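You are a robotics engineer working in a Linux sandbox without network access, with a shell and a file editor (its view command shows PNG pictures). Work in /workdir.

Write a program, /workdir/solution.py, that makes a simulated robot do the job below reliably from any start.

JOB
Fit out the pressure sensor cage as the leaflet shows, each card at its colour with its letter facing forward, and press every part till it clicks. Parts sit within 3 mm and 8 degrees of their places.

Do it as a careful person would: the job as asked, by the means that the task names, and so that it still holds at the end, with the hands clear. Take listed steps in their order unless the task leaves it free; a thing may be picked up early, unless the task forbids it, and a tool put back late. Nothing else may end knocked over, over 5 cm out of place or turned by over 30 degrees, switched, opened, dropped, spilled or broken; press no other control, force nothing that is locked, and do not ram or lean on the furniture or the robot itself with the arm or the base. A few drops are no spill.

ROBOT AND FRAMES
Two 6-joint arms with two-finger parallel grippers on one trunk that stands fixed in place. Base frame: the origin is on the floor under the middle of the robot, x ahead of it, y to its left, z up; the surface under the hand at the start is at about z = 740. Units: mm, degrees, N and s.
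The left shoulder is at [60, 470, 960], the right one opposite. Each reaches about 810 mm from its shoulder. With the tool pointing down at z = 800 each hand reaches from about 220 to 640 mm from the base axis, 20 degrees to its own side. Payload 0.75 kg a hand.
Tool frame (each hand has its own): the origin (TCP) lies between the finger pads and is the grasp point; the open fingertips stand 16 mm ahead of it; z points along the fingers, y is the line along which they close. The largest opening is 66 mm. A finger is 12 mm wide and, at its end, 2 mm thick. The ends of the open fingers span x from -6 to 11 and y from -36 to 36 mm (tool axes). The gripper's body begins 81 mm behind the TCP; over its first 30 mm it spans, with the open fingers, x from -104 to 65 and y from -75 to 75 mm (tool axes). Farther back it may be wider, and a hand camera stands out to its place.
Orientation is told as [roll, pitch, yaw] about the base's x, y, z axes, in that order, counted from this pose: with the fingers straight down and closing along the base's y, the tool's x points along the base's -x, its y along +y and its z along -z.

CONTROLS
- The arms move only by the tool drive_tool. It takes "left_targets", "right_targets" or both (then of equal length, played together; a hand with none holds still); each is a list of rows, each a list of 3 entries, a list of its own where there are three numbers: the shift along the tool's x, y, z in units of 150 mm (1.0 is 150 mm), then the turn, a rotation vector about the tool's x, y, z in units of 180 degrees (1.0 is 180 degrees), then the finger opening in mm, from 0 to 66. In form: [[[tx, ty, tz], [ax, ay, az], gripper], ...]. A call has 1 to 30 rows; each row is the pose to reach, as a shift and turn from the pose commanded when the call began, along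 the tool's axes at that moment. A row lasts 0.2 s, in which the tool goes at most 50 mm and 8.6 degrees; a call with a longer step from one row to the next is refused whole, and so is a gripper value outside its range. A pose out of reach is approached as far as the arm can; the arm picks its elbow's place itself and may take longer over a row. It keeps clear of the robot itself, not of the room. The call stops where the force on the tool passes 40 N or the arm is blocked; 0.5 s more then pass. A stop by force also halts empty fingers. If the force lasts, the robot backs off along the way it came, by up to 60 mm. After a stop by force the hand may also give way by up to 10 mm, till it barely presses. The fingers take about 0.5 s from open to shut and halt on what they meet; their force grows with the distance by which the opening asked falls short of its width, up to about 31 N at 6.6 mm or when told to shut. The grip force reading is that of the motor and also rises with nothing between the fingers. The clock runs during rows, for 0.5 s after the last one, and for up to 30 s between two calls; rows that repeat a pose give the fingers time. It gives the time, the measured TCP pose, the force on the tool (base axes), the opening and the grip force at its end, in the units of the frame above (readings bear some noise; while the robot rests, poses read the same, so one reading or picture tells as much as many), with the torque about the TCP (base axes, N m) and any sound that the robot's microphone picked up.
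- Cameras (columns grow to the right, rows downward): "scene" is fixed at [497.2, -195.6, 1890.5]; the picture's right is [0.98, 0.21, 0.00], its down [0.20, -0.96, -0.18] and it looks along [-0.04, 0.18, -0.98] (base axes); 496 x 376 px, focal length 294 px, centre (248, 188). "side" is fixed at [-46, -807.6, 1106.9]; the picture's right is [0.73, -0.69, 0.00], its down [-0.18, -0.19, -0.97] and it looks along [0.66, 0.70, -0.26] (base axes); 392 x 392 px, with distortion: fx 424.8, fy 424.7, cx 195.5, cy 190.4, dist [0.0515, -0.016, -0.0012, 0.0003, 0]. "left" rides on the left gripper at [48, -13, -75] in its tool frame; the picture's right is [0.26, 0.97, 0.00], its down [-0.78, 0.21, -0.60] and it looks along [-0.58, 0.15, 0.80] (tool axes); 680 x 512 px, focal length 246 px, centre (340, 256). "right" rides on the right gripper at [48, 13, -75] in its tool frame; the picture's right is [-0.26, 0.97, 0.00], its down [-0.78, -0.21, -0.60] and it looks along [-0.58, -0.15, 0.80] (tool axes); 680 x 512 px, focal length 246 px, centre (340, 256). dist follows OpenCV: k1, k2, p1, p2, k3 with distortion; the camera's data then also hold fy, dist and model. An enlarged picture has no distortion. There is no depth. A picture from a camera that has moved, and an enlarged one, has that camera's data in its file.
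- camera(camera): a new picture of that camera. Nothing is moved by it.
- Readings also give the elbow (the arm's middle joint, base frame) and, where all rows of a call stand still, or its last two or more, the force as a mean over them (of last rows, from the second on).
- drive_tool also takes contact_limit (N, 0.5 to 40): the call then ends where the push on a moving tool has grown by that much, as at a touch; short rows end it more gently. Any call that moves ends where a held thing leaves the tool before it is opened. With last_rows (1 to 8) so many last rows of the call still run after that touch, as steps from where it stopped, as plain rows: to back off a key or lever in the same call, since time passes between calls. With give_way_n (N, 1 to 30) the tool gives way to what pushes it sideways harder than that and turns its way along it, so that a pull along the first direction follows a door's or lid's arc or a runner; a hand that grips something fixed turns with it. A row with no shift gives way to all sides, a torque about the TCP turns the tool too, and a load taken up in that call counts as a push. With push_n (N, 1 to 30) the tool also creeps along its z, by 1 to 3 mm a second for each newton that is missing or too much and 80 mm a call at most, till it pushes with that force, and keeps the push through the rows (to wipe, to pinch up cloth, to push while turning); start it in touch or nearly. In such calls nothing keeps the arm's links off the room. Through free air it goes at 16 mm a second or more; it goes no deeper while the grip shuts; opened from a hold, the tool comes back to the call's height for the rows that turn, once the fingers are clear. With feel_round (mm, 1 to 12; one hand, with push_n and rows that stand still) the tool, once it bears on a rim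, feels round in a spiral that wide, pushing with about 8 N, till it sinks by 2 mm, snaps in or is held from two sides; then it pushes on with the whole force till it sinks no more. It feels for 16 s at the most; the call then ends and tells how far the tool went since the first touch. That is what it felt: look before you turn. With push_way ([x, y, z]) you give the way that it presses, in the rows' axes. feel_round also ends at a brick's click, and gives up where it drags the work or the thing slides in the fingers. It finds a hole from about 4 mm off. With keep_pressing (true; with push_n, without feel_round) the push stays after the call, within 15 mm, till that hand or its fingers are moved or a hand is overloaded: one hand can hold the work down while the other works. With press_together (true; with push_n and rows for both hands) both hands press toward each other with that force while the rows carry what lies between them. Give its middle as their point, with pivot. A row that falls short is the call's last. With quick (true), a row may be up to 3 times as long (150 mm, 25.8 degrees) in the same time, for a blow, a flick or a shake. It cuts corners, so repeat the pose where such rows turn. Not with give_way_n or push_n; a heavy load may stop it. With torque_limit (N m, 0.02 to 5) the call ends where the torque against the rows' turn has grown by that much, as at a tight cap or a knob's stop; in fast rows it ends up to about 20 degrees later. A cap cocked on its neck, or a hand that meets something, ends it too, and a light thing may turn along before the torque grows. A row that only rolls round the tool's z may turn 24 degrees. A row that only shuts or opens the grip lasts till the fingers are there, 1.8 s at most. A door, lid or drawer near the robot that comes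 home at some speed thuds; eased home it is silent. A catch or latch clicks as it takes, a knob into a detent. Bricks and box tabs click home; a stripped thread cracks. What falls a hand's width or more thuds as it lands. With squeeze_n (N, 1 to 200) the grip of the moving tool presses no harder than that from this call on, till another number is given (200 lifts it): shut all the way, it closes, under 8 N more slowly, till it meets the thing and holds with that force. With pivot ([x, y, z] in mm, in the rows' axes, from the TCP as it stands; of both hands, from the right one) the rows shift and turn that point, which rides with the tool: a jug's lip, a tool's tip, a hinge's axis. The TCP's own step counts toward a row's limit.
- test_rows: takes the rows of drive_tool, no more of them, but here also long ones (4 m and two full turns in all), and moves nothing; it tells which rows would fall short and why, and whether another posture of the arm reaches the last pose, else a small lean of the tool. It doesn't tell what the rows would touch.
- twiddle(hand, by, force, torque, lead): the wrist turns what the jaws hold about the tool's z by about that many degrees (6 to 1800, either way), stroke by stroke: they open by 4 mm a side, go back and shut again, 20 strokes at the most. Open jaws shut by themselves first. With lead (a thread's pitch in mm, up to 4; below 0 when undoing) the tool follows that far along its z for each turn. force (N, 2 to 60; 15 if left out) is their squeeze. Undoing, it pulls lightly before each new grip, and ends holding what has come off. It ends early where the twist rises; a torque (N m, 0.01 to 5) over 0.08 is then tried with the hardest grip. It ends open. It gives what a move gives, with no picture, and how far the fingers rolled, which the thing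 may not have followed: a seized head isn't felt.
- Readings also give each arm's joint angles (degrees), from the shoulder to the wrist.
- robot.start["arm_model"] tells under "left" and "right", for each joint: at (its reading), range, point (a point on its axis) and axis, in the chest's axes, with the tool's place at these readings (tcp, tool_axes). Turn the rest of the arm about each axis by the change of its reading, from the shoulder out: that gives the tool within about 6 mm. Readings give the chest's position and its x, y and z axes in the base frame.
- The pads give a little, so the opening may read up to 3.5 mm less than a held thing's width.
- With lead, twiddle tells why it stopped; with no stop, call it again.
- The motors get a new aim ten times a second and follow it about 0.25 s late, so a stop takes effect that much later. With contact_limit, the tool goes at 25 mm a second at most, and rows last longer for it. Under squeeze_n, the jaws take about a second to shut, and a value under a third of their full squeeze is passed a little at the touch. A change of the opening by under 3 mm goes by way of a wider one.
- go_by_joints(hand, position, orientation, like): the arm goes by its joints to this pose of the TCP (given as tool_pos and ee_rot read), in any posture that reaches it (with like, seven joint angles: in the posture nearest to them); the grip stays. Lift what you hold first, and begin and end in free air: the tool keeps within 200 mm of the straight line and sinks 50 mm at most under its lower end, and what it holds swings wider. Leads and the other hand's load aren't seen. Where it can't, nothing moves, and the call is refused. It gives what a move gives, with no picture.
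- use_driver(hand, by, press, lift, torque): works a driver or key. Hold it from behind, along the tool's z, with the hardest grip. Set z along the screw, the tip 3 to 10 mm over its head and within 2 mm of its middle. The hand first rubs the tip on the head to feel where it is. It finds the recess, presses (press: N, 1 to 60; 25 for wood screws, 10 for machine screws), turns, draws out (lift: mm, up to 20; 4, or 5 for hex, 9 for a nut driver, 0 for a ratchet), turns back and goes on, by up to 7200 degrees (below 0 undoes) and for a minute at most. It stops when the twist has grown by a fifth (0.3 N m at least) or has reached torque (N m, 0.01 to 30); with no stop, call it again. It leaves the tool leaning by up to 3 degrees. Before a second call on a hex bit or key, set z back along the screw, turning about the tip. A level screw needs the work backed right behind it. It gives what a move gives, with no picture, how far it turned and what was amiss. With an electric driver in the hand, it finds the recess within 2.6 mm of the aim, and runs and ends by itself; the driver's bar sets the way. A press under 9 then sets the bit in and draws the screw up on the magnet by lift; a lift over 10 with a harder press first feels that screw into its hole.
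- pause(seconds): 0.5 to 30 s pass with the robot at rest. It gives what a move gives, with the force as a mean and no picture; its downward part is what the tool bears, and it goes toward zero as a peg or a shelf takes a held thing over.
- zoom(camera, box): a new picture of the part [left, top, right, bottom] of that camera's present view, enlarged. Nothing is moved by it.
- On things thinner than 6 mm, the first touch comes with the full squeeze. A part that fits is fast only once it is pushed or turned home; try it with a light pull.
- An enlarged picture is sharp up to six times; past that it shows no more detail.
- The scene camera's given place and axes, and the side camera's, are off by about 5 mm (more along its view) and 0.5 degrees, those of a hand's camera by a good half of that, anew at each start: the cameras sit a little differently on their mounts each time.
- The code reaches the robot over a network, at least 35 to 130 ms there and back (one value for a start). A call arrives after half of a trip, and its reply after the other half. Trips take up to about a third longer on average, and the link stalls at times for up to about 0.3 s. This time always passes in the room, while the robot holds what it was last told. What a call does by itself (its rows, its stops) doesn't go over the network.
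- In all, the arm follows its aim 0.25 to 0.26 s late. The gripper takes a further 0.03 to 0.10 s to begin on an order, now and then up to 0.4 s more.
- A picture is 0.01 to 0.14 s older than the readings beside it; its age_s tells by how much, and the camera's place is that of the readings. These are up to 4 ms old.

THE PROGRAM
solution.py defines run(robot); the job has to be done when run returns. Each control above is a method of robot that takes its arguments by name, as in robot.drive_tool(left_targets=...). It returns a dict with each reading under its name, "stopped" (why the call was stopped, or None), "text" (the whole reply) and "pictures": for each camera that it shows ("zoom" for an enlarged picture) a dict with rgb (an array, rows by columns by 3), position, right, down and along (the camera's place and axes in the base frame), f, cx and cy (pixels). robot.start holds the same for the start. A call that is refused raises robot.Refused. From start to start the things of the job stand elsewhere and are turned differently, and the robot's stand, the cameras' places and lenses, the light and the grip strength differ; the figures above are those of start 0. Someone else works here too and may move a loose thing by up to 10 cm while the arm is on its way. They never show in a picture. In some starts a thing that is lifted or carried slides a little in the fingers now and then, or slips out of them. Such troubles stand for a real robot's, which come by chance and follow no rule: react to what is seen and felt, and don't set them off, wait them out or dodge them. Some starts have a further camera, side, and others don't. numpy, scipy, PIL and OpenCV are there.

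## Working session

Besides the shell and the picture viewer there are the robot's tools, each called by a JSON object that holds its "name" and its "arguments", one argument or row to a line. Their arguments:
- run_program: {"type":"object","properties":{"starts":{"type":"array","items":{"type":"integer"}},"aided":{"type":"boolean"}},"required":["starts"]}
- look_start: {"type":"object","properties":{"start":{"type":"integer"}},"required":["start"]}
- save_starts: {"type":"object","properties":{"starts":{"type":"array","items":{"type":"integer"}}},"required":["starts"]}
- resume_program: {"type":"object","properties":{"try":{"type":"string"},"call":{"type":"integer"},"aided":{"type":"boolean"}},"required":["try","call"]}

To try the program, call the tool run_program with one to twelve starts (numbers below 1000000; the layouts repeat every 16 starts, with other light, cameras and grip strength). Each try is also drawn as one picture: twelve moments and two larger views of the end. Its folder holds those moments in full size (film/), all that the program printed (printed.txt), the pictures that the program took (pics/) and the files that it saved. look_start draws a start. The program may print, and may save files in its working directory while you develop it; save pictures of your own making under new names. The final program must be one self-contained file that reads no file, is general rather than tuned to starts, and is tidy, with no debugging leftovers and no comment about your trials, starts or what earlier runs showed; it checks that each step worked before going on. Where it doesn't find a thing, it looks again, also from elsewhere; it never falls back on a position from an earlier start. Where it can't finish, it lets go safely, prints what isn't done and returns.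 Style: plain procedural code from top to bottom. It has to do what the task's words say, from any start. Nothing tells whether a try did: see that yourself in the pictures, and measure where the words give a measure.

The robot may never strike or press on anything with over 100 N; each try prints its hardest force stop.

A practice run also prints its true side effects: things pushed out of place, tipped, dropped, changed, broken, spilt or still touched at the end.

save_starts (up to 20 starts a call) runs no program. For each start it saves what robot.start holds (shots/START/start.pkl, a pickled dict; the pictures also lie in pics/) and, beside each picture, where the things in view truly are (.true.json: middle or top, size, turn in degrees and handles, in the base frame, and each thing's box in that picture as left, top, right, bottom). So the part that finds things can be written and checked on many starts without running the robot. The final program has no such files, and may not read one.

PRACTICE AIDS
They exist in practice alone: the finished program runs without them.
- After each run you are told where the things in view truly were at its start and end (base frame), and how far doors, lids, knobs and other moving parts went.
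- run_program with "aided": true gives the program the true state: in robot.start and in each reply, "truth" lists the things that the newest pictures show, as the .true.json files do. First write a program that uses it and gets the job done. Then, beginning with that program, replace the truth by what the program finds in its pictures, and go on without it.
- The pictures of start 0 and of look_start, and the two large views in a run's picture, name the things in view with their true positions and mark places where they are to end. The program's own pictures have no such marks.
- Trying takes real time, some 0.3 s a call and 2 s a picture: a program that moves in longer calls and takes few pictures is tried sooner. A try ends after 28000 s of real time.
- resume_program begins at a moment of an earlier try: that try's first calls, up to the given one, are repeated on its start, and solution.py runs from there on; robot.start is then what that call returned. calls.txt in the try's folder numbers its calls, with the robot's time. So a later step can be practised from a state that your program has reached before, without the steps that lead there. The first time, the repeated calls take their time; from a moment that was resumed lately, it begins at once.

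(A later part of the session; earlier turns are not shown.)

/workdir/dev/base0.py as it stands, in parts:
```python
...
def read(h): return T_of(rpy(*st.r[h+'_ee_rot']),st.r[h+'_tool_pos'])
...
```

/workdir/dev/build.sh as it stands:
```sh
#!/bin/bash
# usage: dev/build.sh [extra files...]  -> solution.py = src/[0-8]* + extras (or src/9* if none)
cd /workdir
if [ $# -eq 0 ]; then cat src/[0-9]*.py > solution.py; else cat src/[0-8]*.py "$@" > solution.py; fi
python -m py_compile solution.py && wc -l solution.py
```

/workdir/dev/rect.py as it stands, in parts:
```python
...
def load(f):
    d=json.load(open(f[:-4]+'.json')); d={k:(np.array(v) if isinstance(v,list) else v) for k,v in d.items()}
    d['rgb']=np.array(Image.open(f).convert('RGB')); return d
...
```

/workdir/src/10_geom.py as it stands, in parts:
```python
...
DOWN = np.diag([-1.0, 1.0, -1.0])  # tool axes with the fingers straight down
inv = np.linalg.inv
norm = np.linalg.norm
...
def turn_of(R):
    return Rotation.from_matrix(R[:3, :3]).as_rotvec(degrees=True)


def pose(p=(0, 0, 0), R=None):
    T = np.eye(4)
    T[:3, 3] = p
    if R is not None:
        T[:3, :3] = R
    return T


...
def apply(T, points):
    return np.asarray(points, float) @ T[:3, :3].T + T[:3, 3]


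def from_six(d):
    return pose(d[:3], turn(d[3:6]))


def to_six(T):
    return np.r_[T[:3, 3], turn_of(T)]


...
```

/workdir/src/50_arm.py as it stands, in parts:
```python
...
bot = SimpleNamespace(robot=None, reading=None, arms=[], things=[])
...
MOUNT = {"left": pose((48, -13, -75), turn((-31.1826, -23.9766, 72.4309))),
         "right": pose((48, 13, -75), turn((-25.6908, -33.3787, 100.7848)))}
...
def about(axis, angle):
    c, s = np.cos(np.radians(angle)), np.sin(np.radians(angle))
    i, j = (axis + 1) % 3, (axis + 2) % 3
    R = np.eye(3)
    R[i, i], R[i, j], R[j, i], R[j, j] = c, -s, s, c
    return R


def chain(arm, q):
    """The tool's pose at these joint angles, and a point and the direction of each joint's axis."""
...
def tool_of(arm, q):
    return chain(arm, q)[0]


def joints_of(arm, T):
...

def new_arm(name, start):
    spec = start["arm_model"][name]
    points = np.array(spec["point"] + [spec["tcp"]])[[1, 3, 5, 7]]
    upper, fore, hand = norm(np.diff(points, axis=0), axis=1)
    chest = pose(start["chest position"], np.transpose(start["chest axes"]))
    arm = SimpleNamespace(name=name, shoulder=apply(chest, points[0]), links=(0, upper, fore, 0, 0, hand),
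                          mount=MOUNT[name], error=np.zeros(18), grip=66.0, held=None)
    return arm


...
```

```bash
cd /workdir; python - <<'E'
import pickle,numpy as np
np.set_printoptions(precision=2,suppress=True,linewidth=170)
for s in (3,4):
    L=pickle.load(open(f'runs/008_start{s}/log.pkl','rb'))
    for d in L[:6]+L[40:]:
        j=np.array(d['j'])[[0,1,3,4,5,6]]; q=d['q']
        print(d['tag'].ljust(9),j*[1,-1,1,1,-1,1]+q, 'j',j,'qc',d['qc'])
E
```

```text
start     [ -0.04 -78.73 116.01  -0.02   0.04  -0.05] j [60.6 18.5 63.7  0.1 99.1 60.4] qc [-60.64 -60.23  52.31  -0.12  99.14 -60.45]
gbj       [ -0.06 -78.78 169.99   0.04   0.01  -0.13] j [52.2 27.6 90.6  0.1 62.2 52.2] qc [-52.13 -51.44  79.11   0.    62.33 -52.13]
pause     [ -0.04 -78.76 170.17   0.04   0.01  -0.11] j [52.2 27.6 90.7  0.1 62.1 52.2] qc [-52.13 -51.44  79.11   0.    62.33 -52.13]
pause     [ -0.03 -78.75 170.23   0.02   0.08  -0.09] j [52.2 27.7 90.8  0.1 62.1 52.2] qc [-52.13 -51.44  79.11   0.    62.33 -52.13]
pause     [  0.03 -78.68 170.41  -0.     0.07  -0.02] j [52.2 27.7 90.9  0.1 62.1 52.2] qc [-52.13 -51.44  79.11   0.    62.33 -52.13]
step0.2   [  0.01 -78.78 170.54  -0.     0.02   0.02] j [52.2 27.8 90.9 -0.2 62.2 52.2] qc [-51.93 -51.24  79.31   0.2   62.53 -51.93]
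step-0.2  [ -0.01 -78.81 173.85   0.1   -0.02  -0.03] j [50.6 30.1 92.5 -1.5 63.9 50.5] qc [-50.73 -50.04  80.51   1.4   63.73 -50.73]
step-0.2  [ -0.02 -78.74 173.69   0.03  -0.02  -0.04] j [50.6 30.1 92.5 -1.3 63.4 50.5] qc [-50.93 -50.24  80.31   1.2   63.53 -50.93]
pause     [  0.02 -78.77 173.67   0.11  -0.04  -0.14] j [50.7 30.1 92.5 -1.3 63.4 50.5] qc [-50.93 -50.24  80.31   1.2   63.53 -50.93]
pause     [  0.03 -78.69 173.47   0.04   0.01  -0.1 ] j [50.7 30.  92.4 -1.3 63.4 50.5] qc [-50.93 -50.24  80.31   1.2   63.53 -50.93]
pause     [ -0.04 -78.76 173.25   0.05   0.06  -0.08] j [50.7 30.  92.3 -1.3 63.4 50.5] qc [-50.93 -50.24  80.31   1.2   63.53 -50.93]
low       [  0.01 -78.72 177.04   0.04   0.13  -0.11] j [52.2 36.1 94.2  0.  50.  51.8] qc [-52.13 -43.08  82.14   0.    50.94 -52.13]
z775      [ -0.01 -78.7  177.14   0.12  -0.    -0.09] j [52.2 36.6 94.2  0.  49.6 51.9] qc [-52.13 -42.48  82.2    0.    50.28 -52.13]
z770      [  0.02 -78.76 177.13   0.01   0.03   0.01] j [52.2 37.1 94.2  0.  49.2 51.9] qc [-52.13 -41.87  82.24   0.    49.63 -52.13]
z765      [  0.06 -78.83 177.17   0.02  -0.05   0.05] j [52.2 37.9 94.2  0.  48.5 51.9] qc [-52.13 -41.26  82.26   0.    49.   -52.13]
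z760      [  0.01 -78.82 177.19   0.07  -0.05  -0.04] j [52.2 38.3 94.2  0.  48.3 51.9] qc [-52.13 -40.63  82.27   0.    48.36 -52.13]
z755      [  0.02 -78.81 177.17   0.07   0.06  -0.13] j [52.2 38.3 94.2  0.  48.2 51.9] qc [-52.13 -40.    82.26   0.    47.74 -52.13]
z750      [ -0.08 -78.77 177.13   0.07   0.07  -0.22] j [52.1 38.3 94.2  0.  48.2 51.8] qc [-52.13 -39.36  82.24   0.    47.12 -52.13]
z745      [ -0.04 -78.8  177.19  -0.01  -0.04  -0.13] j [52.1 38.3 94.2  0.  48.2 51.8] qc [-52.13 -38.71  82.2    0.    46.52 -52.13]
up        [ -0.02 -78.77 177.12   0.02   0.05  -0.05] j [52.1 34.8 94.2  0.1 52.7 51.8] qc [-52.13 -45.4   81.77   0.    53.63 -52.13]
contact   [ -0.04 -78.79 177.12   0.1    0.01  -0.14] j [52.1 38.3 94.2  0.1 48.7 51.8] qc [-52.13 -38.06  82.14   0.    45.92 -52.13]
up40      [ -0.02 -78.78 176.59   0.03  -0.02  -0.06] j [52.1 34.5 93.9  0.1 53.8 51.8] qc [-52.13 -43.08  82.14   0.    50.94 -52.13]
up40      [ -0.06 -78.76 173.92   0.04  -0.07  -0.11] j [52.1 30.4 92.6  0.1 59.3 51.8] qc [-52.13 -47.57  81.14   0.    56.43 -52.13]
gbj       [ -0.01 -78.8  171.99   0.02  -0.04  -0.05] j [52.1 29.1 91.6  0.1 61.7 51.8] qc [-52.13 -51.44  79.11   0.    62.33 -52.13]
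start     [  0.02 -78.86 101.09   0.08  -0.12  -0.06] j [53.9 27.  56.1  0.  98.3 53.8] qc [-53.88 -51.86  44.99   0.08  98.18 -53.86]
gbj       [ -0.01 -78.8  169.86   0.03  -0.1   -0.02] j [52.4 27.7 90.5  0.  62.2 52.2] qc [-52.1  -51.48  79.23   0.    62.25 -52.1 ]
pause     [ -0.   -78.79 170.05   0.03  -0.1   -0.01] j [52.4 27.7 90.6  0.  62.1 52.2] qc [-52.1  -51.48  79.23   0.    62.25 -52.1 ]
pause     [  0.02 -78.77 170.18   0.01  -0.01  -0.08] j [52.4 27.7 90.7  0.  62.1 52.1] qc [-52.1  -51.48  79.23   0.    62.25 -52.1 ]
pause     [ -0.03 -78.82 170.39   0.09  -0.03  -0.13] j [52.3 27.8 90.8  0.1 62.1 52.1] qc [-52.1  -51.48  79.23   0.    62.25 -52.1 ]
step0.2   [ -0.   -78.73 170.44   0.1   -0.07  -0.1 ] j [52.2 27.9 90.8  0.1 62.4 51.9] qc [-51.9  -51.28  79.43   0.2   62.45 -51.9 ]
step-0.2  [  0.04 -78.87 173.54   0.12  -0.12  -0.09] j [50.3 30.4 92.3 -1.3 64.  50.4] qc [-50.7  -50.08  80.63   1.4   63.65 -50.7 ]
step-0.2  [  0.06 -78.84 173.43   0.06  -0.04   0.03] j [50.6 30.4 92.3 -1.3 63.5 50.8] qc [-50.9  -50.28  80.43   1.2   63.45 -50.9 ]
pause     [ -0.   -78.77 173.31   0.14  -0.06  -0.08] j [50.6 30.3 92.2 -1.3 63.5 50.8] qc [-50.9  -50.28  80.43   1.2   63.45 -50.9 ]
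pause     [  0.01 -78.77 173.17   0.07   0.01  -0.03] j [50.6 30.3 92.2 -1.3 63.5 50.8] qc [-50.9  -50.28  80.43   1.2   63.45 -50.9 ]
pause     [  0.07 -78.73 172.95   0.01  -0.03  -0.05] j [50.7 30.2 92.1 -1.3 63.5 50.8] qc [-50.9  -50.28  80.43   1.2   63.45 -50.9 ]
low       [  0.05 -78.81 175.64   0.1   -0.09  -0.05] j [51.5 36.3 93.4  0.1 51.  51.6] qc [-52.1  -43.1   82.25   0.    50.85 -52.1 ]
z775      [  0.02 -78.78 175.63   0.1   -0.12  -0.08] j [51.5 36.9 93.4  0.1 50.4 51.6] qc [-52.1 -42.5  82.3   0.   50.2 -52.1]
z770      [  0.06 -78.73 175.53   0.07  -0.01  -0.02] j [51.5 37.6 93.4  0.1 49.8 51.6] qc [-52.1  -41.89  82.34   0.    49.55 -52.1 ]
z765      [  0.01 -78.86 175.68   0.09  -0.08  -0.09] j [51.5 38.1 93.4  0.1 49.2 51.6] qc [-52.1  -41.28  82.36   0.    48.91 -52.1 ]
z760      [ -0.   -78.83 175.66   0.09  -0.09  -0.1 ] j [51.5 38.7 93.4  0.1 48.6 51.6] qc [-52.1  -40.65  82.37   0.    48.28 -52.1 ]
z755      [  0.01 -78.72 175.74  -0.01   0.02  -0.09] j [51.5 38.6 93.5  0.  48.5 51.6] qc [-52.1  -40.02  82.36   0.    47.66 -52.1 ]
z750      [ -0.02 -78.73 175.78   0.1   -0.07  -0.18] j [51.5 38.6 93.5  0.  48.5 51.7] qc [-52.1  -39.38  82.34   0.    47.04 -52.1 ]
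z745      [  0.02 -78.76 175.84   0.02  -0.08  -0.09] j [51.5 38.6 93.5  0.  48.4 51.7] qc [-52.1  -38.73  82.3    0.    46.43 -52.1 ]
up        [  0.01 -78.77 175.88   0.06  -0.15   0.05] j [51.6 35.3 93.5  0.1 53.3 51.8] qc [-52.1  -45.42  81.88   0.    53.55 -52.1 ]
contact   [  0.04 -78.73 175.8   -0.03  -0.06  -0.  ] j [51.8 38.6 93.5 -0.1 48.6 52. ] qc [-52.1  -38.08  82.24   0.    45.84 -52.1 ]
up40      [  0.05 -78.78 175.65  -0.03  -0.08  -0.04] j [51.8 34.6 93.4 -0.2 53.8 52.1] qc [-52.1  -43.1   82.25   0.    50.85 -52.1 ]
up40      [  0.03 -78.75 172.63   0.03  -0.04  -0.02] j [51.8 30.5 91.9 -0.1 59.5 52.1] qc [-52.1  -47.6   81.25   0.    56.35 -52.1 ]
gbj       [  0.01 -78.83 171.65   0.02  -0.14  -0.02] j [51.8 29.1 91.4 -0.1 62.2 52.1] qc [-52.1  -51.48  79.23   0.    62.25 -52.1 ]
```

```bash
cd /workdir; python - <<'E'
s=open('src/50_arm.py').read()
i=s.index('def new_arm')
s=s[:i]+'''def jacobian(arm, q, point):
    """Shift of the point (mm) and turn of the tool (degrees) for a degree of each joint."""
    _, points, axes = chain(arm, q)
    return np.c_[np.radians(np.cross(axes, point - points)), axes].T


def new_arm(name, start):
    spec = start["arm_model"][name]
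    points = np.array(spec["point"] + [spec["tcp"]])[[1, 3, 5, 7]]
    upper, fore, hand = norm(np.diff(points, axis=0), axis=1)
    chest = pose(start["chest position"], np.transpose(start["chest axes"]))
    arm = SimpleNamespace(name=name, shoulder=apply(chest, points[0]), links=(0, upper, fore, 0, 0, hand),
                          mount=MOUNT[name], error=np.zeros(18), sag=SAG.copy(), opening=66.0, held=None)
    arm.aim = read_joints(arm)
    return arm


def sensed(arm, key):
    return np.array(bot.reading[f"{arm.name}_{key}"])


def read_joints(arm):
    R = Rotation.from_euler("xyz", sensed(arm, "ee_rot"), degrees=True).as_matrix() @ DOWN
    return joints_of(arm, pose(sensed(arm, "tool_pos"), R))


def true_tool(arm, q, error=None):
    """Where the tool really is at these readings; the error holds joint, shoulder and tool offsets."""
    joints, base, tool = np.reshape(arm.error if error is None else error, (3, 6))
    return pose(arm.shoulder) @ from_six(base) @ pose(-arm.shoulder) @ tool_of(arm, q + joints) @ from_six(tool)


def joints_for(arm, T):
    joints, base, tool = arm.error.reshape(3, 6)
    back = pose(arm.shoulder) @ inv(from_six(base)) @ pose(-arm.shoulder)
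    return joints_of(arm, back @ T @ inv(from_six(tool))) - joints


def tool_pose(arm):
    return true_tool(arm, read_joints(arm))


# ---------------------------------------------------------------- moving
# A joint follows its aim only outside a dead band, whose middle (the sag) is learnt from each move.

PLAY = np.array([0.55, 1.4, 0.5, 0.2, 0.3, 0.45])
SAG = np.array([0.0, -1.0, -0.5, 0.0, 0.1, 0.0])
STIFFNESS = np.array([2.0, 4.0, 3.5, 1.0, 1.15, 0.4])  # N m for a degree


def drive(arm, aims, free=True, **options):
    """Runs the joints' aims as rows; free tells that the hand touches nothing that would hold it back."""
    while aims:
        start = inv(tool_of(arm, arm.aim))
        steps = np.array([to_six(start @ tool_of(arm, q)) for q in aims[:30]])
        count = max(1, int(np.sum(np.cumprod(norm(steps[:, 3:], axis=1) < 160))))
        rows = [[list(d[:3] / 150), list(d[3:] / 180), float(arm.opening)] for d in steps[:count]]
        before = read_joints(arm)
        bot.reading = bot.robot.drive_tool(**{arm.name + "_targets": rows}, **options)
        arm.aim, aims, now = aims[count - 1], aims[count:], read_joints(arm)
        if bot.reading["stopped"] or "out of reach" in bot.reading["text"]:
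            arm.aim = now + arm.sag
            return False
        if free:
            lag, moved = arm.aim - now, now - before
            resting = np.clip(arm.sag, lag - PLAY / 2, lag + PLAY / 2)
            arm.sag = resting + np.clip(np.abs(moved) / 0.4, 0, 1) * (lag - np.sign(moved) * PLAY / 2 - resting)
    return True


def aim_for(arm, q, change):
    return q + arm.sag + np.clip(change / 0.1, -1, 1) * PLAY / 2


def line_of_aims(arm, q, goal, speed):
    """Aims that take the tool along a straight line, from the joint angles q to the goal's."""
    start, end = tool_of(arm, q), tool_of(arm, goal)
    swing = sum(norm(turn_of(inv(tool_of(arm, q + k * (goal - q) / 4)) @ tool_of(arm, q + (k + 1) * (goal - q) / 4)))
                for k in range(4))
    count = int(np.ceil(max(norm(end[:3, 3] - start[:3, 3]) / (0.2 * speed), swing / 6.0, 1)))
    aims, last = [], q
    for part in np.arange(1, count + 1) / count:
        place = start[:3, 3] + part * (end[:3, 3] - start[:3, 3])
        now = joints_of(arm, pose(place, tool_of(arm, q + part * (goal - q))[:3, :3])) if part < 1 else goal
        aims.append(aim_for(arm, now, now - last))
        last = now
    return aims


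def move(arm, *poses, speed=170, rest=1, **options):
    """Takes the tool through the poses in straight lines (speed in mm a second)."""
    aims, q = [], read_joints(arm)
    for T in poses:
        goal = joints_for(arm, T)
        aims, q = aims + line_of_aims(arm, q, goal, speed), goal
    return drive(arm, aims + aims[-1:] * rest, **options)


def nudge(arm, T, point, **options):
    """One small step toward the pose, most exact at the point (tool frame)."""
    q, now = read_joints(arm), tool_pose(arm)
    miss = np.r_[apply(T, point) - apply(now, point), turn_of(T @ inv(now))]
    weight = np.array([6, 6, 3, 2, 2, 2])
    J = jacobian(arm, q + arm.error[:6], apply(now, point)) * weight[:, None]
    change = np.linalg.solve(J.T @ J + np.diag([4, 4, 4, 1, 1, 1]), J.T @ (miss * weight))
    return drive(arm, [aim_for(arm, q + change, change)] * 2, **options)
'''
open('src/50_arm.py','w').write(s)
E
cat > dev/logs.py <<'E'

import pickle,time,os
np.set_printoptions(precision=2,suppress=True,linewidth=200)
def plog(*a): print(f"{bot.reading['time_s']:6.1f}",*a,file=open('log.txt','a'))
LOG=[]
_drive=drive
def drive(arm,aims,free=True,**kw):
    ok=_drive(arm,aims,free,**kw); q=read_joints(arm); r=bot.reading; h=arm.name
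    LOG.append(dict(h=h,q=q,aim=arm.aim.copy(),F=sensed(arm,'wrist_force'),M=sensed(arm,'torque'),t=r['time_s'],free=free,J=jacobian(arm,q,tool_of(arm,q)[:3,3])))
    extra=[l for l in r['text'].split('\n') if not l.startswith(('left_','right_','chest','time_s','left joints','right joints'))]
    if VERBOSE or extra: plog('   ',h[0],len(aims),tool_pose(arm)[:3,3],'lag',arm.aim-q,'F',sensed(arm,'wrist_force'),sensed(arm,'torque'),'w',sensed(arm,'gripper_width'),sensed(arm,'finger_force'),*extra)
    return ok
VERBOSE=True
def truth(name,k=0,r=None): return [t for t in (r or bot.reading)['truth'] if t['name'].startswith(name)][k]
E
cat > dev/exp2.py <<'E'
def run(robot):
    bot.robot=robot; bot.reading=robot.start
    arm=new_arm('left',robot.start); rng=np.random.default_rng(0); tip=np.array([0,0,50.])
    for trial in range(6):
        T=pose((330,[70,37,4,-29,-60,120][trial],850),about(1,-10)@DOWN)
        arm.opening=[66,20,20,30,66,10][trial]
        move(arm,pose((450,250,900),DOWN),pose(Z*30)@T,T)
        for sub in range(2):
            if sub: T=pose(np.r_[rng.normal(0,1.5,2),-3])@T
            for k in range(5):
                e=apply(tool_pose(arm),tip)-apply(T,tip); plog('ERR',trial,sub,k,e,turn_of(tool_pose(arm)@inv(T)))
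                if k<4: nudge(arm,T,tip)
        T=pose(-Z*6)@T; nudge(arm,T,tip); plog('DOWN',apply(tool_pose(arm),tip)-apply(T,tip))
    arm.opening=0
    move(arm,pose((340,110,790),DOWN),rest=4); move(arm,pose((340,110,765),DOWN))
    J=jacobian(arm,read_joints(arm),tool_pose(arm)[:3,3]); a0=arm.aim.copy()
    for F in (8,16,22,28):
        tau=np.degrees(J[:3].T@(-Z*F))/1000
        drive(arm,[a0+tau/STIFFNESS]*2,free=False)
    a0=arm.aim.copy()
    for j in range(6):
        for d in (1,-1): 
            drive(arm,[a0+np.eye(6)[j]*d*[1,.6,.6,1,1,1.5][j]]*2,free=False)
    drive(arm,[a0]*2,free=False)
    move(arm,pose((340,110,850),DOWN),free=False)
    pickle.dump(LOG,open('log.pkl','wb'))
E
dev/build.sh dev/logs.py dev/exp2.py
```

```text
601 solution.py
```

{"name": "run_program", "arguments": {
  "starts": [3,4],
  "aided": true
}}

```text
start 3: the program crashed; ended at 98 s after 80 calls; force stops 0; side effects: none; picture: runs/009_start3/film.png
truly, at the start (base frame, mm): sensor cage middle [580.0, 55.0, 766.0], turned -86.0 degrees; red sensor card middle [579.0, 426.0, 785.0], turned -88.0 degrees; yellow sensor card middle [584.0, 326.0, 785.0], turned -88.0 degrees; green sensor card middle [577.0, 476.0, 785.0], turned -88.0 degrees; blue sensor card middle [582.0, 376.0, 785.0], turned -88.0 degrees; black controller card middle [586.0, 274.0, 781.0], turned -88.0 degrees; lock bar middle [548.0, -246.0, 765.0], turned -92.0 degrees; line filter middle [462.0, -194.0, 765.0], turned -9.0 degrees; line filter middle [480.0, -245.0, 765.0], turned -76.0 degrees; line filter middle [518.0, -412.0, 750.0], turned -169.0 degrees; line filter middle [733.0, -199.0, 757.0], turned 143.0 degrees; terminal block middle [469.0, -366.0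, 766.0], turned 103.0 degrees; fuse carrier middle [696.0, -352.0, 765.0], turned 31.0 degrees; parts board middle [578.0, -250.0, 753.0], turned -90.0 degrees
truly, at the end (base frame, mm): sensor cage middle [580.0, 55.0, 766.0], turned -86.0 degrees; red sensor card middle [579.0, 426.0, 785.0], turned -88.0 degrees; yellow sensor card middle [584.0, 326.0, 785.0], turned -88.0 degrees; green sensor card middle [577.0, 476.0, 785.0], turned -88.0 degrees; blue sensor card middle [582.0, 376.0, 785.0], turned -88.0 degrees; black controller card middle [586.0, 274.0, 781.0], turned -88.0 degrees; lock bar middle [548.0, -246.0, 765.0], turned -92.0 degrees; line filter middle [462.0, -194.0, 765.0], turned -9.0 degrees; line filter middle [480.0, -245.0, 765.0], turned -76.0 degrees; line filter middle [518.0, -412.0, 750.0], turned -169.0 degrees; line filter middle [733.0, -199.0, 757.0], turned 143.0 degrees; terminal block middle [469.0, -366.0, 766.0], turned 103.0 degrees; fuse carrier middle [696.0, -352.0, 765.0], turned 31.0 degrees; parts board middle [572.0, 376.0, 750.0], turned -88.0 degrees; parts board middle [578.0, -250.0, 753.0], turned -90.0 degrees
Traceback (most recent call last):
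  File "solution.py", line 600, in run
    move(arm,pose((340,110,850),DOWN),free=False)
    ~~~~^^^^^^^^^^^^^^^^^^^^^^^^^^^^^^^^^^^^^^^^^
  File "solution.py", line 551, in move
    return drive(arm, aims + aims[-1:] * rest, **options)
  File "solution.py", line 569, in drive
    ok=_drive(arm,aims,free,**kw); q=read_joints(arm); r=bot.reading; h=arm.name
  File "solution.py", line 514, in drive
    bot.reading = bot.robot.drive_tool(**{arm.name + "_targets": rows}, **options)
                  ~~~~~~~~~~~~~~~~~~~~^^^^^^^^^^^^^^^^^^^^^^^^^^^^^^^^^^^^^^^^^^^^
Refused: row 1 steps farther than a row can; nothing moved

start 4: the program crashed; ended at 99 s after 80 calls; force stops 0; side effects: none; picture: runs/009_start4/film.png
truly, at the start (base frame, mm): sensor cage middle [583.0, 49.0, 766.0], turned -99.0 degrees; red sensor card middle [588.0, 420.0, 785.0], turned -90.0 degrees; yellow sensor card middle [588.0, 320.0, 785.0], turned -90.0 degrees; green sensor card middle [588.0, 470.0, 785.0], turned -90.0 degrees; blue sensor card middle [588.0, 370.0, 785.0], turned -90.0 degrees; black controller card middle [588.0, 268.0, 781.0], turned -90.0 degrees; lock bar middle [465.0, -332.0, 765.0], turned 167.0 degrees; line filter middle [531.0, -236.0, 765.0], turned -127.0 degrees; line filter middle [454.0, -48.0, 757.0], turned -118.0 degrees; line filter middle [621.0, -166.0, 765.0], turned -165.0 degrees; line filter middle [615.0, -367.0, 765.0], turned -72.0 degrees; terminal block middle [616.0, -215.0, 766.0], turned 28.0 degrees; fuse carrier middle [460.0, -387.0, 757.0], turned 123.0 degrees; parts board middle [573.0, -251.0, 753.0], turned -90.0 degrees
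truly, at the end (base frame, mm): sensor cage middle [583.0, 49.0, 766.0], turned -99.0 degrees; red sensor card middle [588.0, 420.0, 785.0], turned -90.0 degrees; yellow sensor card middle [588.0, 320.0, 785.0], turned -90.0 degrees; green sensor card middle [588.0, 470.0, 785.0], turned -90.0 degrees; blue sensor card middle [588.0, 370.0, 785.0], turned -90.0 degrees; black controller card middle [588.0, 268.0, 781.0], turned -90.0 degrees; lock bar middle [465.0, -332.0, 765.0], turned 167.0 degrees; line filter middle [531.0, -236.0, 765.0], turned -127.0 degrees; line filter middle [454.0, -48.0, 757.0], turned -118.0 degrees; line filter middle [621.0, -166.0, 765.0], turned -165.0 degrees; line filter middle [615.0, -367.0, 765.0], turned -72.0 degrees; terminal block middle [616.0, -215.0, 766.0], turned 28.0 degrees; fuse carrier middle [460.0, -387.0, 757.0], turned 123.0 degrees; parts board middle [573.0, -251.0, 753.0], turned -90.0 degrees; parts board middle [578.0, 370.0, 750.0], turned -90.0 degrees
Traceback (most recent call last):
  File "solution.py", line 600, in run
    move(arm,pose((340,110,850),DOWN),free=False)
    ~~~~^^^^^^^^^^^^^^^^^^^^^^^^^^^^^^^^^^^^^^^^^
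  File "solution.py", line 551, in move
    return drive(arm, aims + aims[-1:] * rest, **options)
  File "solution.py", line 569, in drive
    ok=_drive(arm,aims,free,**kw); q=read_joints(arm); r=bot.reading; h=arm.name
  File "solution.py", line 514, in drive
    bot.reading = bot.robot.drive_tool(**{arm.name + "_targets": rows}, **options)
                  ~~~~~~~~~~~~~~~~~~~~^^^^^^^^^^^^^^^^^^^^^^^^^^^^^^^^^^^^^^^^^^^^
Refused: row 1 steps farther than a row can; nothing moved
```

```bash
cd /workdir; grep -E "ERR|DOWN" runs/009_start3/log.txt | cut -c8-80 > /tmp/a; grep -E "ERR|DOWN" runs/009_start4/log.txt | cut -c8-80 | paste /tmp/a - | expand -t 62; head -24 runs/009_start3/log.txt | grep -v ERR
```

```text
ERR 0 0 0 [ 1.52 -6.94 10.89] [-1.38 -0.5  -0.35]             ERR 0 0 0 [ 3.73 -3.84  8.09] [-1.08 -0.5  -0.1 ]
ERR 0 0 1 [-1.09  1.18 -0.21] [0.3  0.1  0.15]                ERR 0 0 1 [1.98 1.16 2.12] [ 0.1  -0.1   0.52]
ERR 0 0 2 [-0.6  -0.03 -0.3 ] [ 0.1  -0.   -0.08]             ERR 0 0 2 [ 0.23 -0.09 -0.53] [-0.   0.2  0.1]
ERR 0 0 3 [ 0.07 -0.9   0.03] [-0.1  -0.2  -0.12]             ERR 0 0 3 [ 0.03 -0.09 -0.63] [-0.   0.2  0.1]
ERR 0 0 4 [-0.8   0.77 -0.1 ] [0.2  0.   0.03]                ERR 0 0 4 [-0.07 -0.1  -0.63] [ 0.   0.2 -0. ]
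ERR 0 1 0 [-0.99  0.97  2.9 ] [0.2  0.   0.03]                ERR 0 1 0 [-0.26  0.1   2.37] [ 0.   0.2 -0. ]
ERR 0 1 1 [-0.59 -1.25  1.3 ] [-0.3  -0.    0.05]             ERR 0 1 1 [ 1.1  -0.58  1.42] [-0.2  -0.1  -0.03]
ERR 0 1 2 [-0.47  0.46 -1.21] [ 0.2   0.1  -0.07]             ERR 0 1 2 [ 0.41  1.09 -0.8 ] [0.2  0.   0.13]
ERR 0 1 3 [ 0.38 -0.12  0.93] [-0.  -0.2 -0.1]                ERR 0 1 3 [-1.47  1.25 -1.11] [0.39 0.1  0.07]
ERR 0 1 4 [-0.   -0.5   0.42] [-0.1  -0.1  -0.12]             ERR 0 1 4 [-1.18 -1.01 -0.82] [ 0.   0.1 -0.7]
DOWN [-0.09 -0.59 -0.3 ]                                      DOWN [ 0.5  -1.23  0.32]
ERR 1 0 0 [-0.99  2.8  -1.82] [-0.1   0.1  -0.12]             ERR 1 0 0 [-0.37 -0.26  2.27] [-0.2   0.2   0.07]
ERR 1 0 1 [ 0.27  3.73 -1.87] [ 0.2  -0.2  -0.26]             ERR 1 0 1 [ 0.39  2.95 -5.08] [ 0.39 -0.1   0.07]
ERR 1 0 2 [ 1.38 -2.21  2.74] [-0.89 -0.2   0.34]             ERR 1 0 2 [ 0.1   3.52 -0.4 ] [ 0.49 -0.   -0.01]
ERR 1 0 3 [ 0.13  1.82 -4.13] [ 0.39  0.2  -0.13]             ERR 1 0 3 [ 0.87 -2.18  0.34] [-0.79 -0.2  -0.04]
ERR 1 0 4 [ 0.11 -0.56 -1.31] [ 0.2   0.1  -0.17]             ERR 1 0 4 [0.39 0.14 0.42] [-0.2  -0.1   0.07]
ERR 1 1 0 [-0.85 -0.71  1.69] [ 0.2   0.1  -0.17]             ERR 1 1 0 [-0.57 -0.02  3.42] [-0.2  -0.1   0.07]
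ERR 1 1 1 [ 0.04 -1.53  1.5 ] [-0.1  -0.    0.08]             ERR 1 1 1 [-0.17  1.01 -0.28] [ 0.1  -0.1  -0.08]
ERR 1 1 2 [0.74 0.12 1.3 ] [0.2  0.   0.03]                   ERR 1 1 2 [-0.27 -0.53  0.12] [-0.2  -0.1  -0.03]
ERR 1 1 3 [0.55 0.32 1.09] [0.2  0.1  0.03]                   ERR 1 1 3 [-0.08 -0.93  0.22] [-0.3  -0.1  -0.15]
ERR 1 1 4 [ 0.03 -1.61  0.52] [-0.1  -0.1   0.18]             ERR 1 1 4 [-1.53  1.02 -0.33] [0.2  0.2  0.03]
DOWN [ 0.64  0.56 -0.4 ]                                      DOWN [ 1.01 -2.28  1.13]
ERR 2 0 0 [ 0.6 -0.7  1.4] [-0.1   0.   -0.12]                ERR 2 0 0 [ 2.59 -0.48  2.42] [ 0.  -0.1  0.1]
ERR 2 0 1 [-0.2   2.92 -2.4 ] [ 0.49 -0.   -0.01]             ERR 2 0 1 [ 0.73  4.01 -2.83] [0.79 0.2  0.24]
ERR 2 0 2 [-0.19  0.79 -0.82] [0.1  0.1  0.02]                ERR 2 0 2 [ 0.14  2.19 -3.14] [0.3  0.3  0.25]
ERR 2 0 3 [ 0.2  -0.27 -0.4 ] [-0.1  -0.    0.08]             ERR 2 0 3 [ 0.47 -1.21  0.93] [-0.2  -0.2  -0.24]
ERR 2 0 4 [ 0.2  1.  -1.8] [0. 0. 0.]                         ERR 2 0 4 [ 0.09 -0.77  0.62] [-0.2  -0.1  -0.03]
ERR 2 1 0 [1.   0.46 1.2 ] [0. 0. 0.]                         ERR 2 1 0 [ 0.89 -1.32  3.62] [-0.2  -0.1  -0.03]
ERR 2 1 1 [0.62 0.57 0.78] [-0.   0.1  0.1]                   ERR 2 1 1 [-0.57 -1.01  1.17] [-0.1   0.2   0.08]
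ERR 2 1 2 [-0.36  1.45  0.66] [0.3  0.3  0.25]                ERR 2 1 2 [ 0.3  -0.74  0.4 ] [ 0.  0. -0.]
ERR 2 1 3 [ 1.8 -1.7  0.5] [-0.2  -0.    0.07]                ERR 2 1 3 [-0.67  1.32 -0.73] [0.3  0.2  0.05]
ERR 2 1 4 [-0.27  1.02 -1.53] [0.3  0.2  0.05]                ERR 2 1 4 [ 0.68  1.4  -0.47] [ 0.3  -0.2  -0.05]
DOWN [ 0.2  -0.03  1.8 ]                                      DOWN [-0.18 -1.6  -0.01]
ERR 3 0 0 [-2.99 -1.78 -2.82] [ 0.   0.1 -0.5]                ERR 3 0 0 [-4.17 -1.73 -0.93] [-0.1   0.2  -0.32]
ERR 3 0 1 [ 6.64  3.56 -2.14] [ 0.3  -0.4   0.65]             ERR 3 0 1 [ 4.96  4.21 -0.85] [ 0.3  -0.3   0.35]
ERR 3 0 2 [-1.7  -1.46  2.4 ] [-0.3   0.   -0.05]             ERR 3 0 2 [ 1.49 -1.71  0.12] [-0.59 -0.1  -0.  ]
ERR 3 0 3 [1.06 0.03 1.45] [-0.2  -0.3  -0.04]                ERR 3 0 3 [-0.29  1.66  0.09] [0.3  0.1  0.05]
ERR 3 0 4 [-1.26  3.02 -3.24] [0.59 0.3  0.1 ]                ERR 3 0 4 [ 0.99 -0.5   0.82] [ 0.  -0.1  0. ]
ERR 3 1 0 [-3.21  1.6  -0.24] [0.59 0.3  0.1 ]                ERR 3 1 0 [-0.97 -1.92  3.82] [ 0.  -0.1  0. ]
ERR 3 1 1 [ 1.6  -1.37 -0.05] [-0.3  -0.3   0.05]             ERR 3 1 1 [-2.04 -0.29 -1.81] [ 0.39  0.1  -0.03]
ERR 3 1 2 [ 0.53 -0.04  0.22] [-0.  -0.1 -0.1]                ERR 3 1 2 [ 1.86  1.4  -2.11] [ 0.39  0.1  -0.13]
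ERR 3 1 3 [0.14 0.15 0.2 ] [ 0.1  -0.   -0.08]                ERR 3 1 3 [ 1.73 -0.3   3.62] [-0.2  -0.1  -0.03]
ERR 3 1 4 [-0.14  0.64  0.09] [ 0.2   0.1  -0.07]             ERR 3 1 4 [ 0.77 -0.44  1.17] [-0.3   0.2   0.25]
DOWN [-0.35 -0.92  3.5 ]                                      DOWN [-1.7   1.3  -3.36]
ERR 4 0 0 [-1.18 -1.15 -1.31] [ 0.2   0.1  -0.77]             ERR 4 0 0 [-3.24 -3.18  2.15] [-0.3  -0.3  -0.15]
ERR 4 0 1 [ 5.82  3.84 -1.43] [0.29 0.2  1.25]                ERR 4 0 1 [ 3.21  4.98 -4.01] [0.49 0.1  0.39]
ERR 4 0 2 [-1.87 -1.37  0.27] [-0.1   0.2   0.08]             ERR 4 0 2 [-1.11 -0.75 -1.78] [-0.  -0.1 -0.3]
ERR 4 0 3 [0.2  1.75 1.2 ] [0.49 0.   0.19]                   ERR 4 0 3 [-0.51  0.04  4.62] [-0.2  -0.1   0.07]
ERR 4 0 4 [ 1.96 -0.6   1.15] [-0.1  -0.3  -0.12]             ERR 4 0 4 [ 0.46 -2.48  3.35] [-0.69 -0.3   0.08]
ERR 4 1 0 [3.01 1.3  4.15] [-0.1  -0.3  -0.12]                ERR 4 1 0 [ 1.51 -0.58  6.35] [-0.69 -0.3   0.08]
ERR 4 1 1 [-2.67  0.75 -3.67] [ 0.3   0.5  -0.05]             ERR 4 1 1 [ 1.24  0.82 -1.18] [-0.2  -0.1  -0.03]
ERR 4 1 2 [ 1.43 -2.    0.34] [-0.79 -0.2  -0.14]             ERR 4 1 2 [ 0.27  2.27 -1.21] [0.2  0.1  0.03]
ERR 4 1 3 [0.56 1.39 0.5 ] [0.1  0.   0.02]                   ERR 4 1 3 [ 1.14 -0.94  1.62] [-0.49 -0.1  -0.09]
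ERR 4 1 4 [ 0.74 -0.08  2.12] [-0.2  -0.1  -0.03]             ERR 4 1 4 [-0.56 -0.69  0.92] [-0.2  -0.1  -0.13]
DOWN [ 0.34 -0.37  0.52]                                      DOWN [-0.47 -1.67  2.93]
ERR 5 0 0 [ 2.52 -5.82  1.29] [-0.39  0.1   0.13]             ERR 5 0 0 [-0.71  2.26  1.02] [-0.2  -0.1   0.17]
ERR 5 0 1 [-0.13  0.79 -1.57] [0.89 0.5  0.15]                ERR 5 0 1 [ -4.81   2.46 -11.58] [ 0.79  0.6  -0.17]
ERR 5 0 2 [-0.53  0.44 -2.57] [0.69 0.5  0.32]                ERR 5 0 2 [-2.37  1.64 -1.43] [0.49 0.2  0.09]
ERR 5 0 3 [-0.65  2.29 -3.55] [0.89 0.4  0.15]                ERR 5 0 3 [0.1 0.2 0.4] [-0.1   0.   -0.12]
ERR 5 0 4 [-0.8  -1.16  1.  ] [ 0.2  -0.   -0.17]             ERR 5 0 4 [ 0.69 -0.82  0.52] [-0.39 -0.1   0.13]
ERR 5 1 0 [ 0.14 -1.22  4.  ] [ 0.2  -0.   -0.17]             ERR 5 1 0 [ 1.62 -0.88  3.52] [-0.39 -0.1   0.13]
ERR 5 1 1 [-1.21  1.23 -0.76] [0.2  0.4  0.13]                ERR 5 1 1 [ 1.74 -0.29  0.2 ] [-0.1  -0.    0.38]
ERR 5 1 2 [ 1.21  1.23 -1.27] [ 0.2  -0.2   0.14]             ERR 5 1 2 [-0.64  1.66 -0.53] [ 0.49  0.2  -0.01]
ERR 5 1 3 [-3.35 -0.36  1.49] [ 0.3   0.1  -0.35]             ERR 5 1 3 [ 0.33 -2.12 -0.2 ] [-0.3  -0.   -0.05]
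ERR 5 1 4 [ 2.11 -0.19 -0.47] [-0.3  -0.2   0.15]             ERR 5 1 4 [ 0.42 -0.28  1.52] [-0.  -0.1 -0.1]
DOWN [-2.14  0.9   0.77]                                      DOWN [ 0.14  0.16 -0.3 ]
   4.2     l 18 [331.1  64.3 860.8] lag [ 0.11  0.58  0.47  0.46 -0.14 -0.65] F [0.8 0.4 1. ] [ 0.01  0.02 -0.02] w 66.0 0.1
   5.2     l 2 [329.   70.9 849.8] lag [ 0.25  0.63  0.29  0.23  0.04 -0.22] F [0.7 0.1 0.5] [-0.02 -0.01  0.  ] w 66.0 0.0
   6.1     l 2 [329.4  69.9 849.7] lag [ 0.16  0.06 -0.14  0.17 -0.23  0.15] F [-0.1 -0.2 -0.1] [-0.01  0.02  0.07] w 66.0 0.1
   7.1     l 2 [329.9  69.2 850. ] lag [ 0.26 -0.3  -0.03  0.    0.08 -0.  ] F [ 2.  -1.9 -0.5] [0.01 0.07 0.  ] w 66.0 0.0
   8.0     l 2 [329.2  70.6 849.9] lag [ 0.27 -0.19  0.01 -0.07  0.08  0.12] F [ 0.7 -1.7  0.1] [-0.02 -0.02 -0.02] w 66.0 0.0
   9.0     l 2 [329.6  68.8 848.3] lag [ 0.26  0.83  0.01  0.23 -0.11  0.11] F [-0.5  0.1  1.1] [0.01 0.02 0.06] w 66.0 0.0
  10.0     l 2 [329.8  70.1 845.8] lag [ 0.23  0.65  0.16  0.34 -0.07  0.09] F [-0.4  0.2  0.8] [0.02 0.   0.01] w 66.0 0.1
  10.9     l 2 [330.4  69.7 847.9] lag [ 0.11 -0.58 -0.15  0.04 -0.02 -0.03] F [ 1.6 -2.3 -1.5] [ 0.03  0.07 -0.02] w 66.0 0.0
  12.1     l 2 [330.1  69.4 847.4] lag [ 0.12  0.75  0.02 -0.05 -0.   -0.06] F [-1.   1.6  0.3] [-0.02  0.   -0.02] w 66.0 0.1
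  13.1     l 2 [330.1  69.3 840.7] lag [ 0.24  0.75  0.15  0.02  0.08 -0.15] F [-0.2 -0.6  1. ] [-0.02  0.03 -0.02] w 66.0 0.1
  13.1 DOWN [-0.09 -0.59 -0.3 ]
  17.0     l 17 [329.1  39.9 848.2] lag [-0.11  1.18 -0.97  0.24  0.87 -0.36] F [1.  0.3 2.7] [-0.01  0.05 -0.02] w 20.4 0.0
  18.0     l 2 [330.1  40.6 848.1] lag [-0.12  0.62 -1.31  0.05  0.38 -0.45] F [-1.4  2.8  0.1] [0.   0.08 0.  ] w 20.4 0.1
```

```bash
cd /workdir; cat > dev/exp3.py <<'E'
WAY=np.array([1,1,1,1,-1,1.]); BACK=np.array([.9,2.0,1.1,.7,.8,.9])
def run(robot):
    bot.robot=robot; bot.reading=robot.start
    arm=new_arm('left',robot.start); tip=np.array([0,0,50.])
    def at(T,aim,tag,rows=None):
        drive(arm,[aim-WAY*BACK]*2+[aim]*2 if rows is None else rows,free=False)
        plog('ERR',tag.ljust(8),apply(tool_pose(arm),tip)-apply(T,tip),'lag',arm.aim-read_joints(arm))
    T=pose((330,4,850),about(1,-10)@DOWN); q=joints_for(arm,T); A=pose((450,250,900),DOWN)
    move(arm,A,T,free=False)
    for k in range(5): at(T,q,'same')
    for k in range(3): at(T,q,'short',[q-WAY*BACK,q,q])
    for k in range(3): at(T,q,'ramp',[q-WAY*BACK*f for f in (1,1,.75,.5,.3,.15,0,0)])
    for k in range(4): move(arm,A,T,free=False); at(T,q,'far')
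    for w in (40,20,0,20,66,0,66):
        arm.opening=w; at(T,q,f'grip{w}',[q]*5); at(T,q,'again')
    for k in range(3): at(T,q,'same'); at(pose(-5*Z)@T,joints_for(arm,pose(-5*Z)@T),'down',[joints_for(arm,pose(-5*Z)@T)]*2)
    for y in (-60,70,120,4):
        T=pose((330,y,850),about(1,-10)@DOWN); q=joints_for(arm,T); move(arm,T,free=False); at(T,q,f'y{y}'); at(T,q,'again')
E
dev/build.sh dev/logs.py dev/exp3.py
```

```text
593 solution.py
```

{"name": "run_program", "arguments": {
  "starts": [3,4],
  "aided": true
}}

```text
start 3: the program ran to its end; ended at 90 s after 52 calls; force stops 0; side effects: none; picture: runs/010_start3/film.png
truly, at the start (base frame, mm): sensor cage middle [580.0, 55.0, 766.0], turned -86.0 degrees; red sensor card middle [579.0, 426.0, 785.0], turned -88.0 degrees; yellow sensor card middle [584.0, 326.0, 785.0], turned -88.0 degrees; green sensor card middle [577.0, 476.0, 785.0], turned -88.0 degrees; blue sensor card middle [582.0, 376.0, 785.0], turned -88.0 degrees; black controller card middle [586.0, 274.0, 781.0], turned -88.0 degrees; lock bar middle [548.0, -246.0, 765.0], turned -92.0 degrees; line filter middle [462.0, -194.0, 765.0], turned -9.0 degrees; line filter middle [480.0, -245.0, 765.0], turned -76.0 degrees; line filter middle [518.0, -412.0, 750.0], turned -169.0 degrees; line filter middle [733.0, -199.0, 757.0], turned 143.0 degrees; terminal block middle [469.0, -366.0, 766.0], turned 103.0 degrees; fuse carrier middle [696.0, -352.0, 765.0], turned 31.0 degrees; parts board middle [578.0, -250.0, 753.0], turned -90.0 degrees
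truly, at the end (base frame, mm): sensor cage middle [580.0, 55.0, 766.0], turned -86.0 degrees; red sensor card middle [579.0, 426.0, 785.0], turned -88.0 degrees; yellow sensor card middle [584.0, 326.0, 785.0], turned -88.0 degrees; green sensor card middle [577.0, 476.0, 785.0], turned -88.0 degrees; blue sensor card middle [582.0, 376.0, 785.0], turned -88.0 degrees; black controller card middle [586.0, 274.0, 781.0], turned -88.0 degrees; lock bar middle [548.0, -246.0, 765.0], turned -92.0 degrees; line filter middle [462.0, -194.0, 765.0], turned -9.0 degrees; line filter middle [480.0, -245.0, 765.0], turned -76.0 degrees; line filter middle [518.0, -412.0, 750.0], turned -169.0 degrees; line filter middle [733.0, -199.0, 757.0], turned 143.0 degrees; terminal block middle [469.0, -366.0, 766.0], turned 103.0 degrees; fuse carrier middle [696.0, -352.0, 765.0], turned 31.0 degrees; parts board middle [578.0, -250.0, 753.0], turned -90.0 degrees

start 4: the program ran to its end; ended at 91 s after 52 calls; force stops 0; side effects: none; picture: runs/010_start4/film.png
truly, at the start (base frame, mm): sensor cage middle [583.0, 49.0, 766.0], turned -99.0 degrees; red sensor card middle [588.0, 420.0, 785.0], turned -90.0 degrees; yellow sensor card middle [588.0, 320.0, 785.0], turned -90.0 degrees; green sensor card middle [588.0, 470.0, 785.0], turned -90.0 degrees; blue sensor card middle [588.0, 370.0, 785.0], turned -90.0 degrees; black controller card middle [588.0, 268.0, 781.0], turned -90.0 degrees; lock bar middle [465.0, -332.0, 765.0], turned 167.0 degrees; line filter middle [531.0, -236.0, 765.0], turned -127.0 degrees; line filter middle [454.0, -48.0, 757.0], turned -118.0 degrees; line filter middle [621.0, -166.0, 765.0], turned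 -165.0 degrees; line filter middle [615.0, -367.0, 765.0], turned -72.0 degrees; terminal block middle [616.0, -215.0, 766.0], turned 28.0 degrees; fuse carrier middle [460.0, -387.0, 757.0], turned 123.0 degrees; parts board middle [573.0, -251.0, 753.0], turned -90.0 degrees
truly, at the end (base frame, mm): sensor cage middle [583.0, 49.0, 766.0], turned -99.0 degrees; red sensor card middle [588.0, 420.0, 785.0], turned -90.0 degrees; yellow sensor card middle [588.0, 320.0, 785.0], turned -90.0 degrees; green sensor card middle [588.0, 470.0, 785.0], turned -90.0 degrees; blue sensor card middle [588.0, 370.0, 785.0], turned -90.0 degrees; black controller card middle [588.0, 268.0, 781.0], turned -90.0 degrees; lock bar middle [465.0, -332.0, 765.0], turned 167.0 degrees; line filter middle [531.0, -236.0, 765.0], turned -127.0 degrees; line filter middle [454.0, -48.0, 757.0], turned -118.0 degrees; line filter middle [621.0, -166.0, 765.0], turned -165.0 degrees; line filter middle [615.0, -367.0, 765.0], turned -72.0 degrees; terminal block middle [616.0, -215.0, 766.0], turned 28.0 degrees; fuse carrier middle [460.0, -387.0, 757.0], turned 123.0 degrees; parts board middle [573.0, -251.0, 753.0], turned -90.0 degrees
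```

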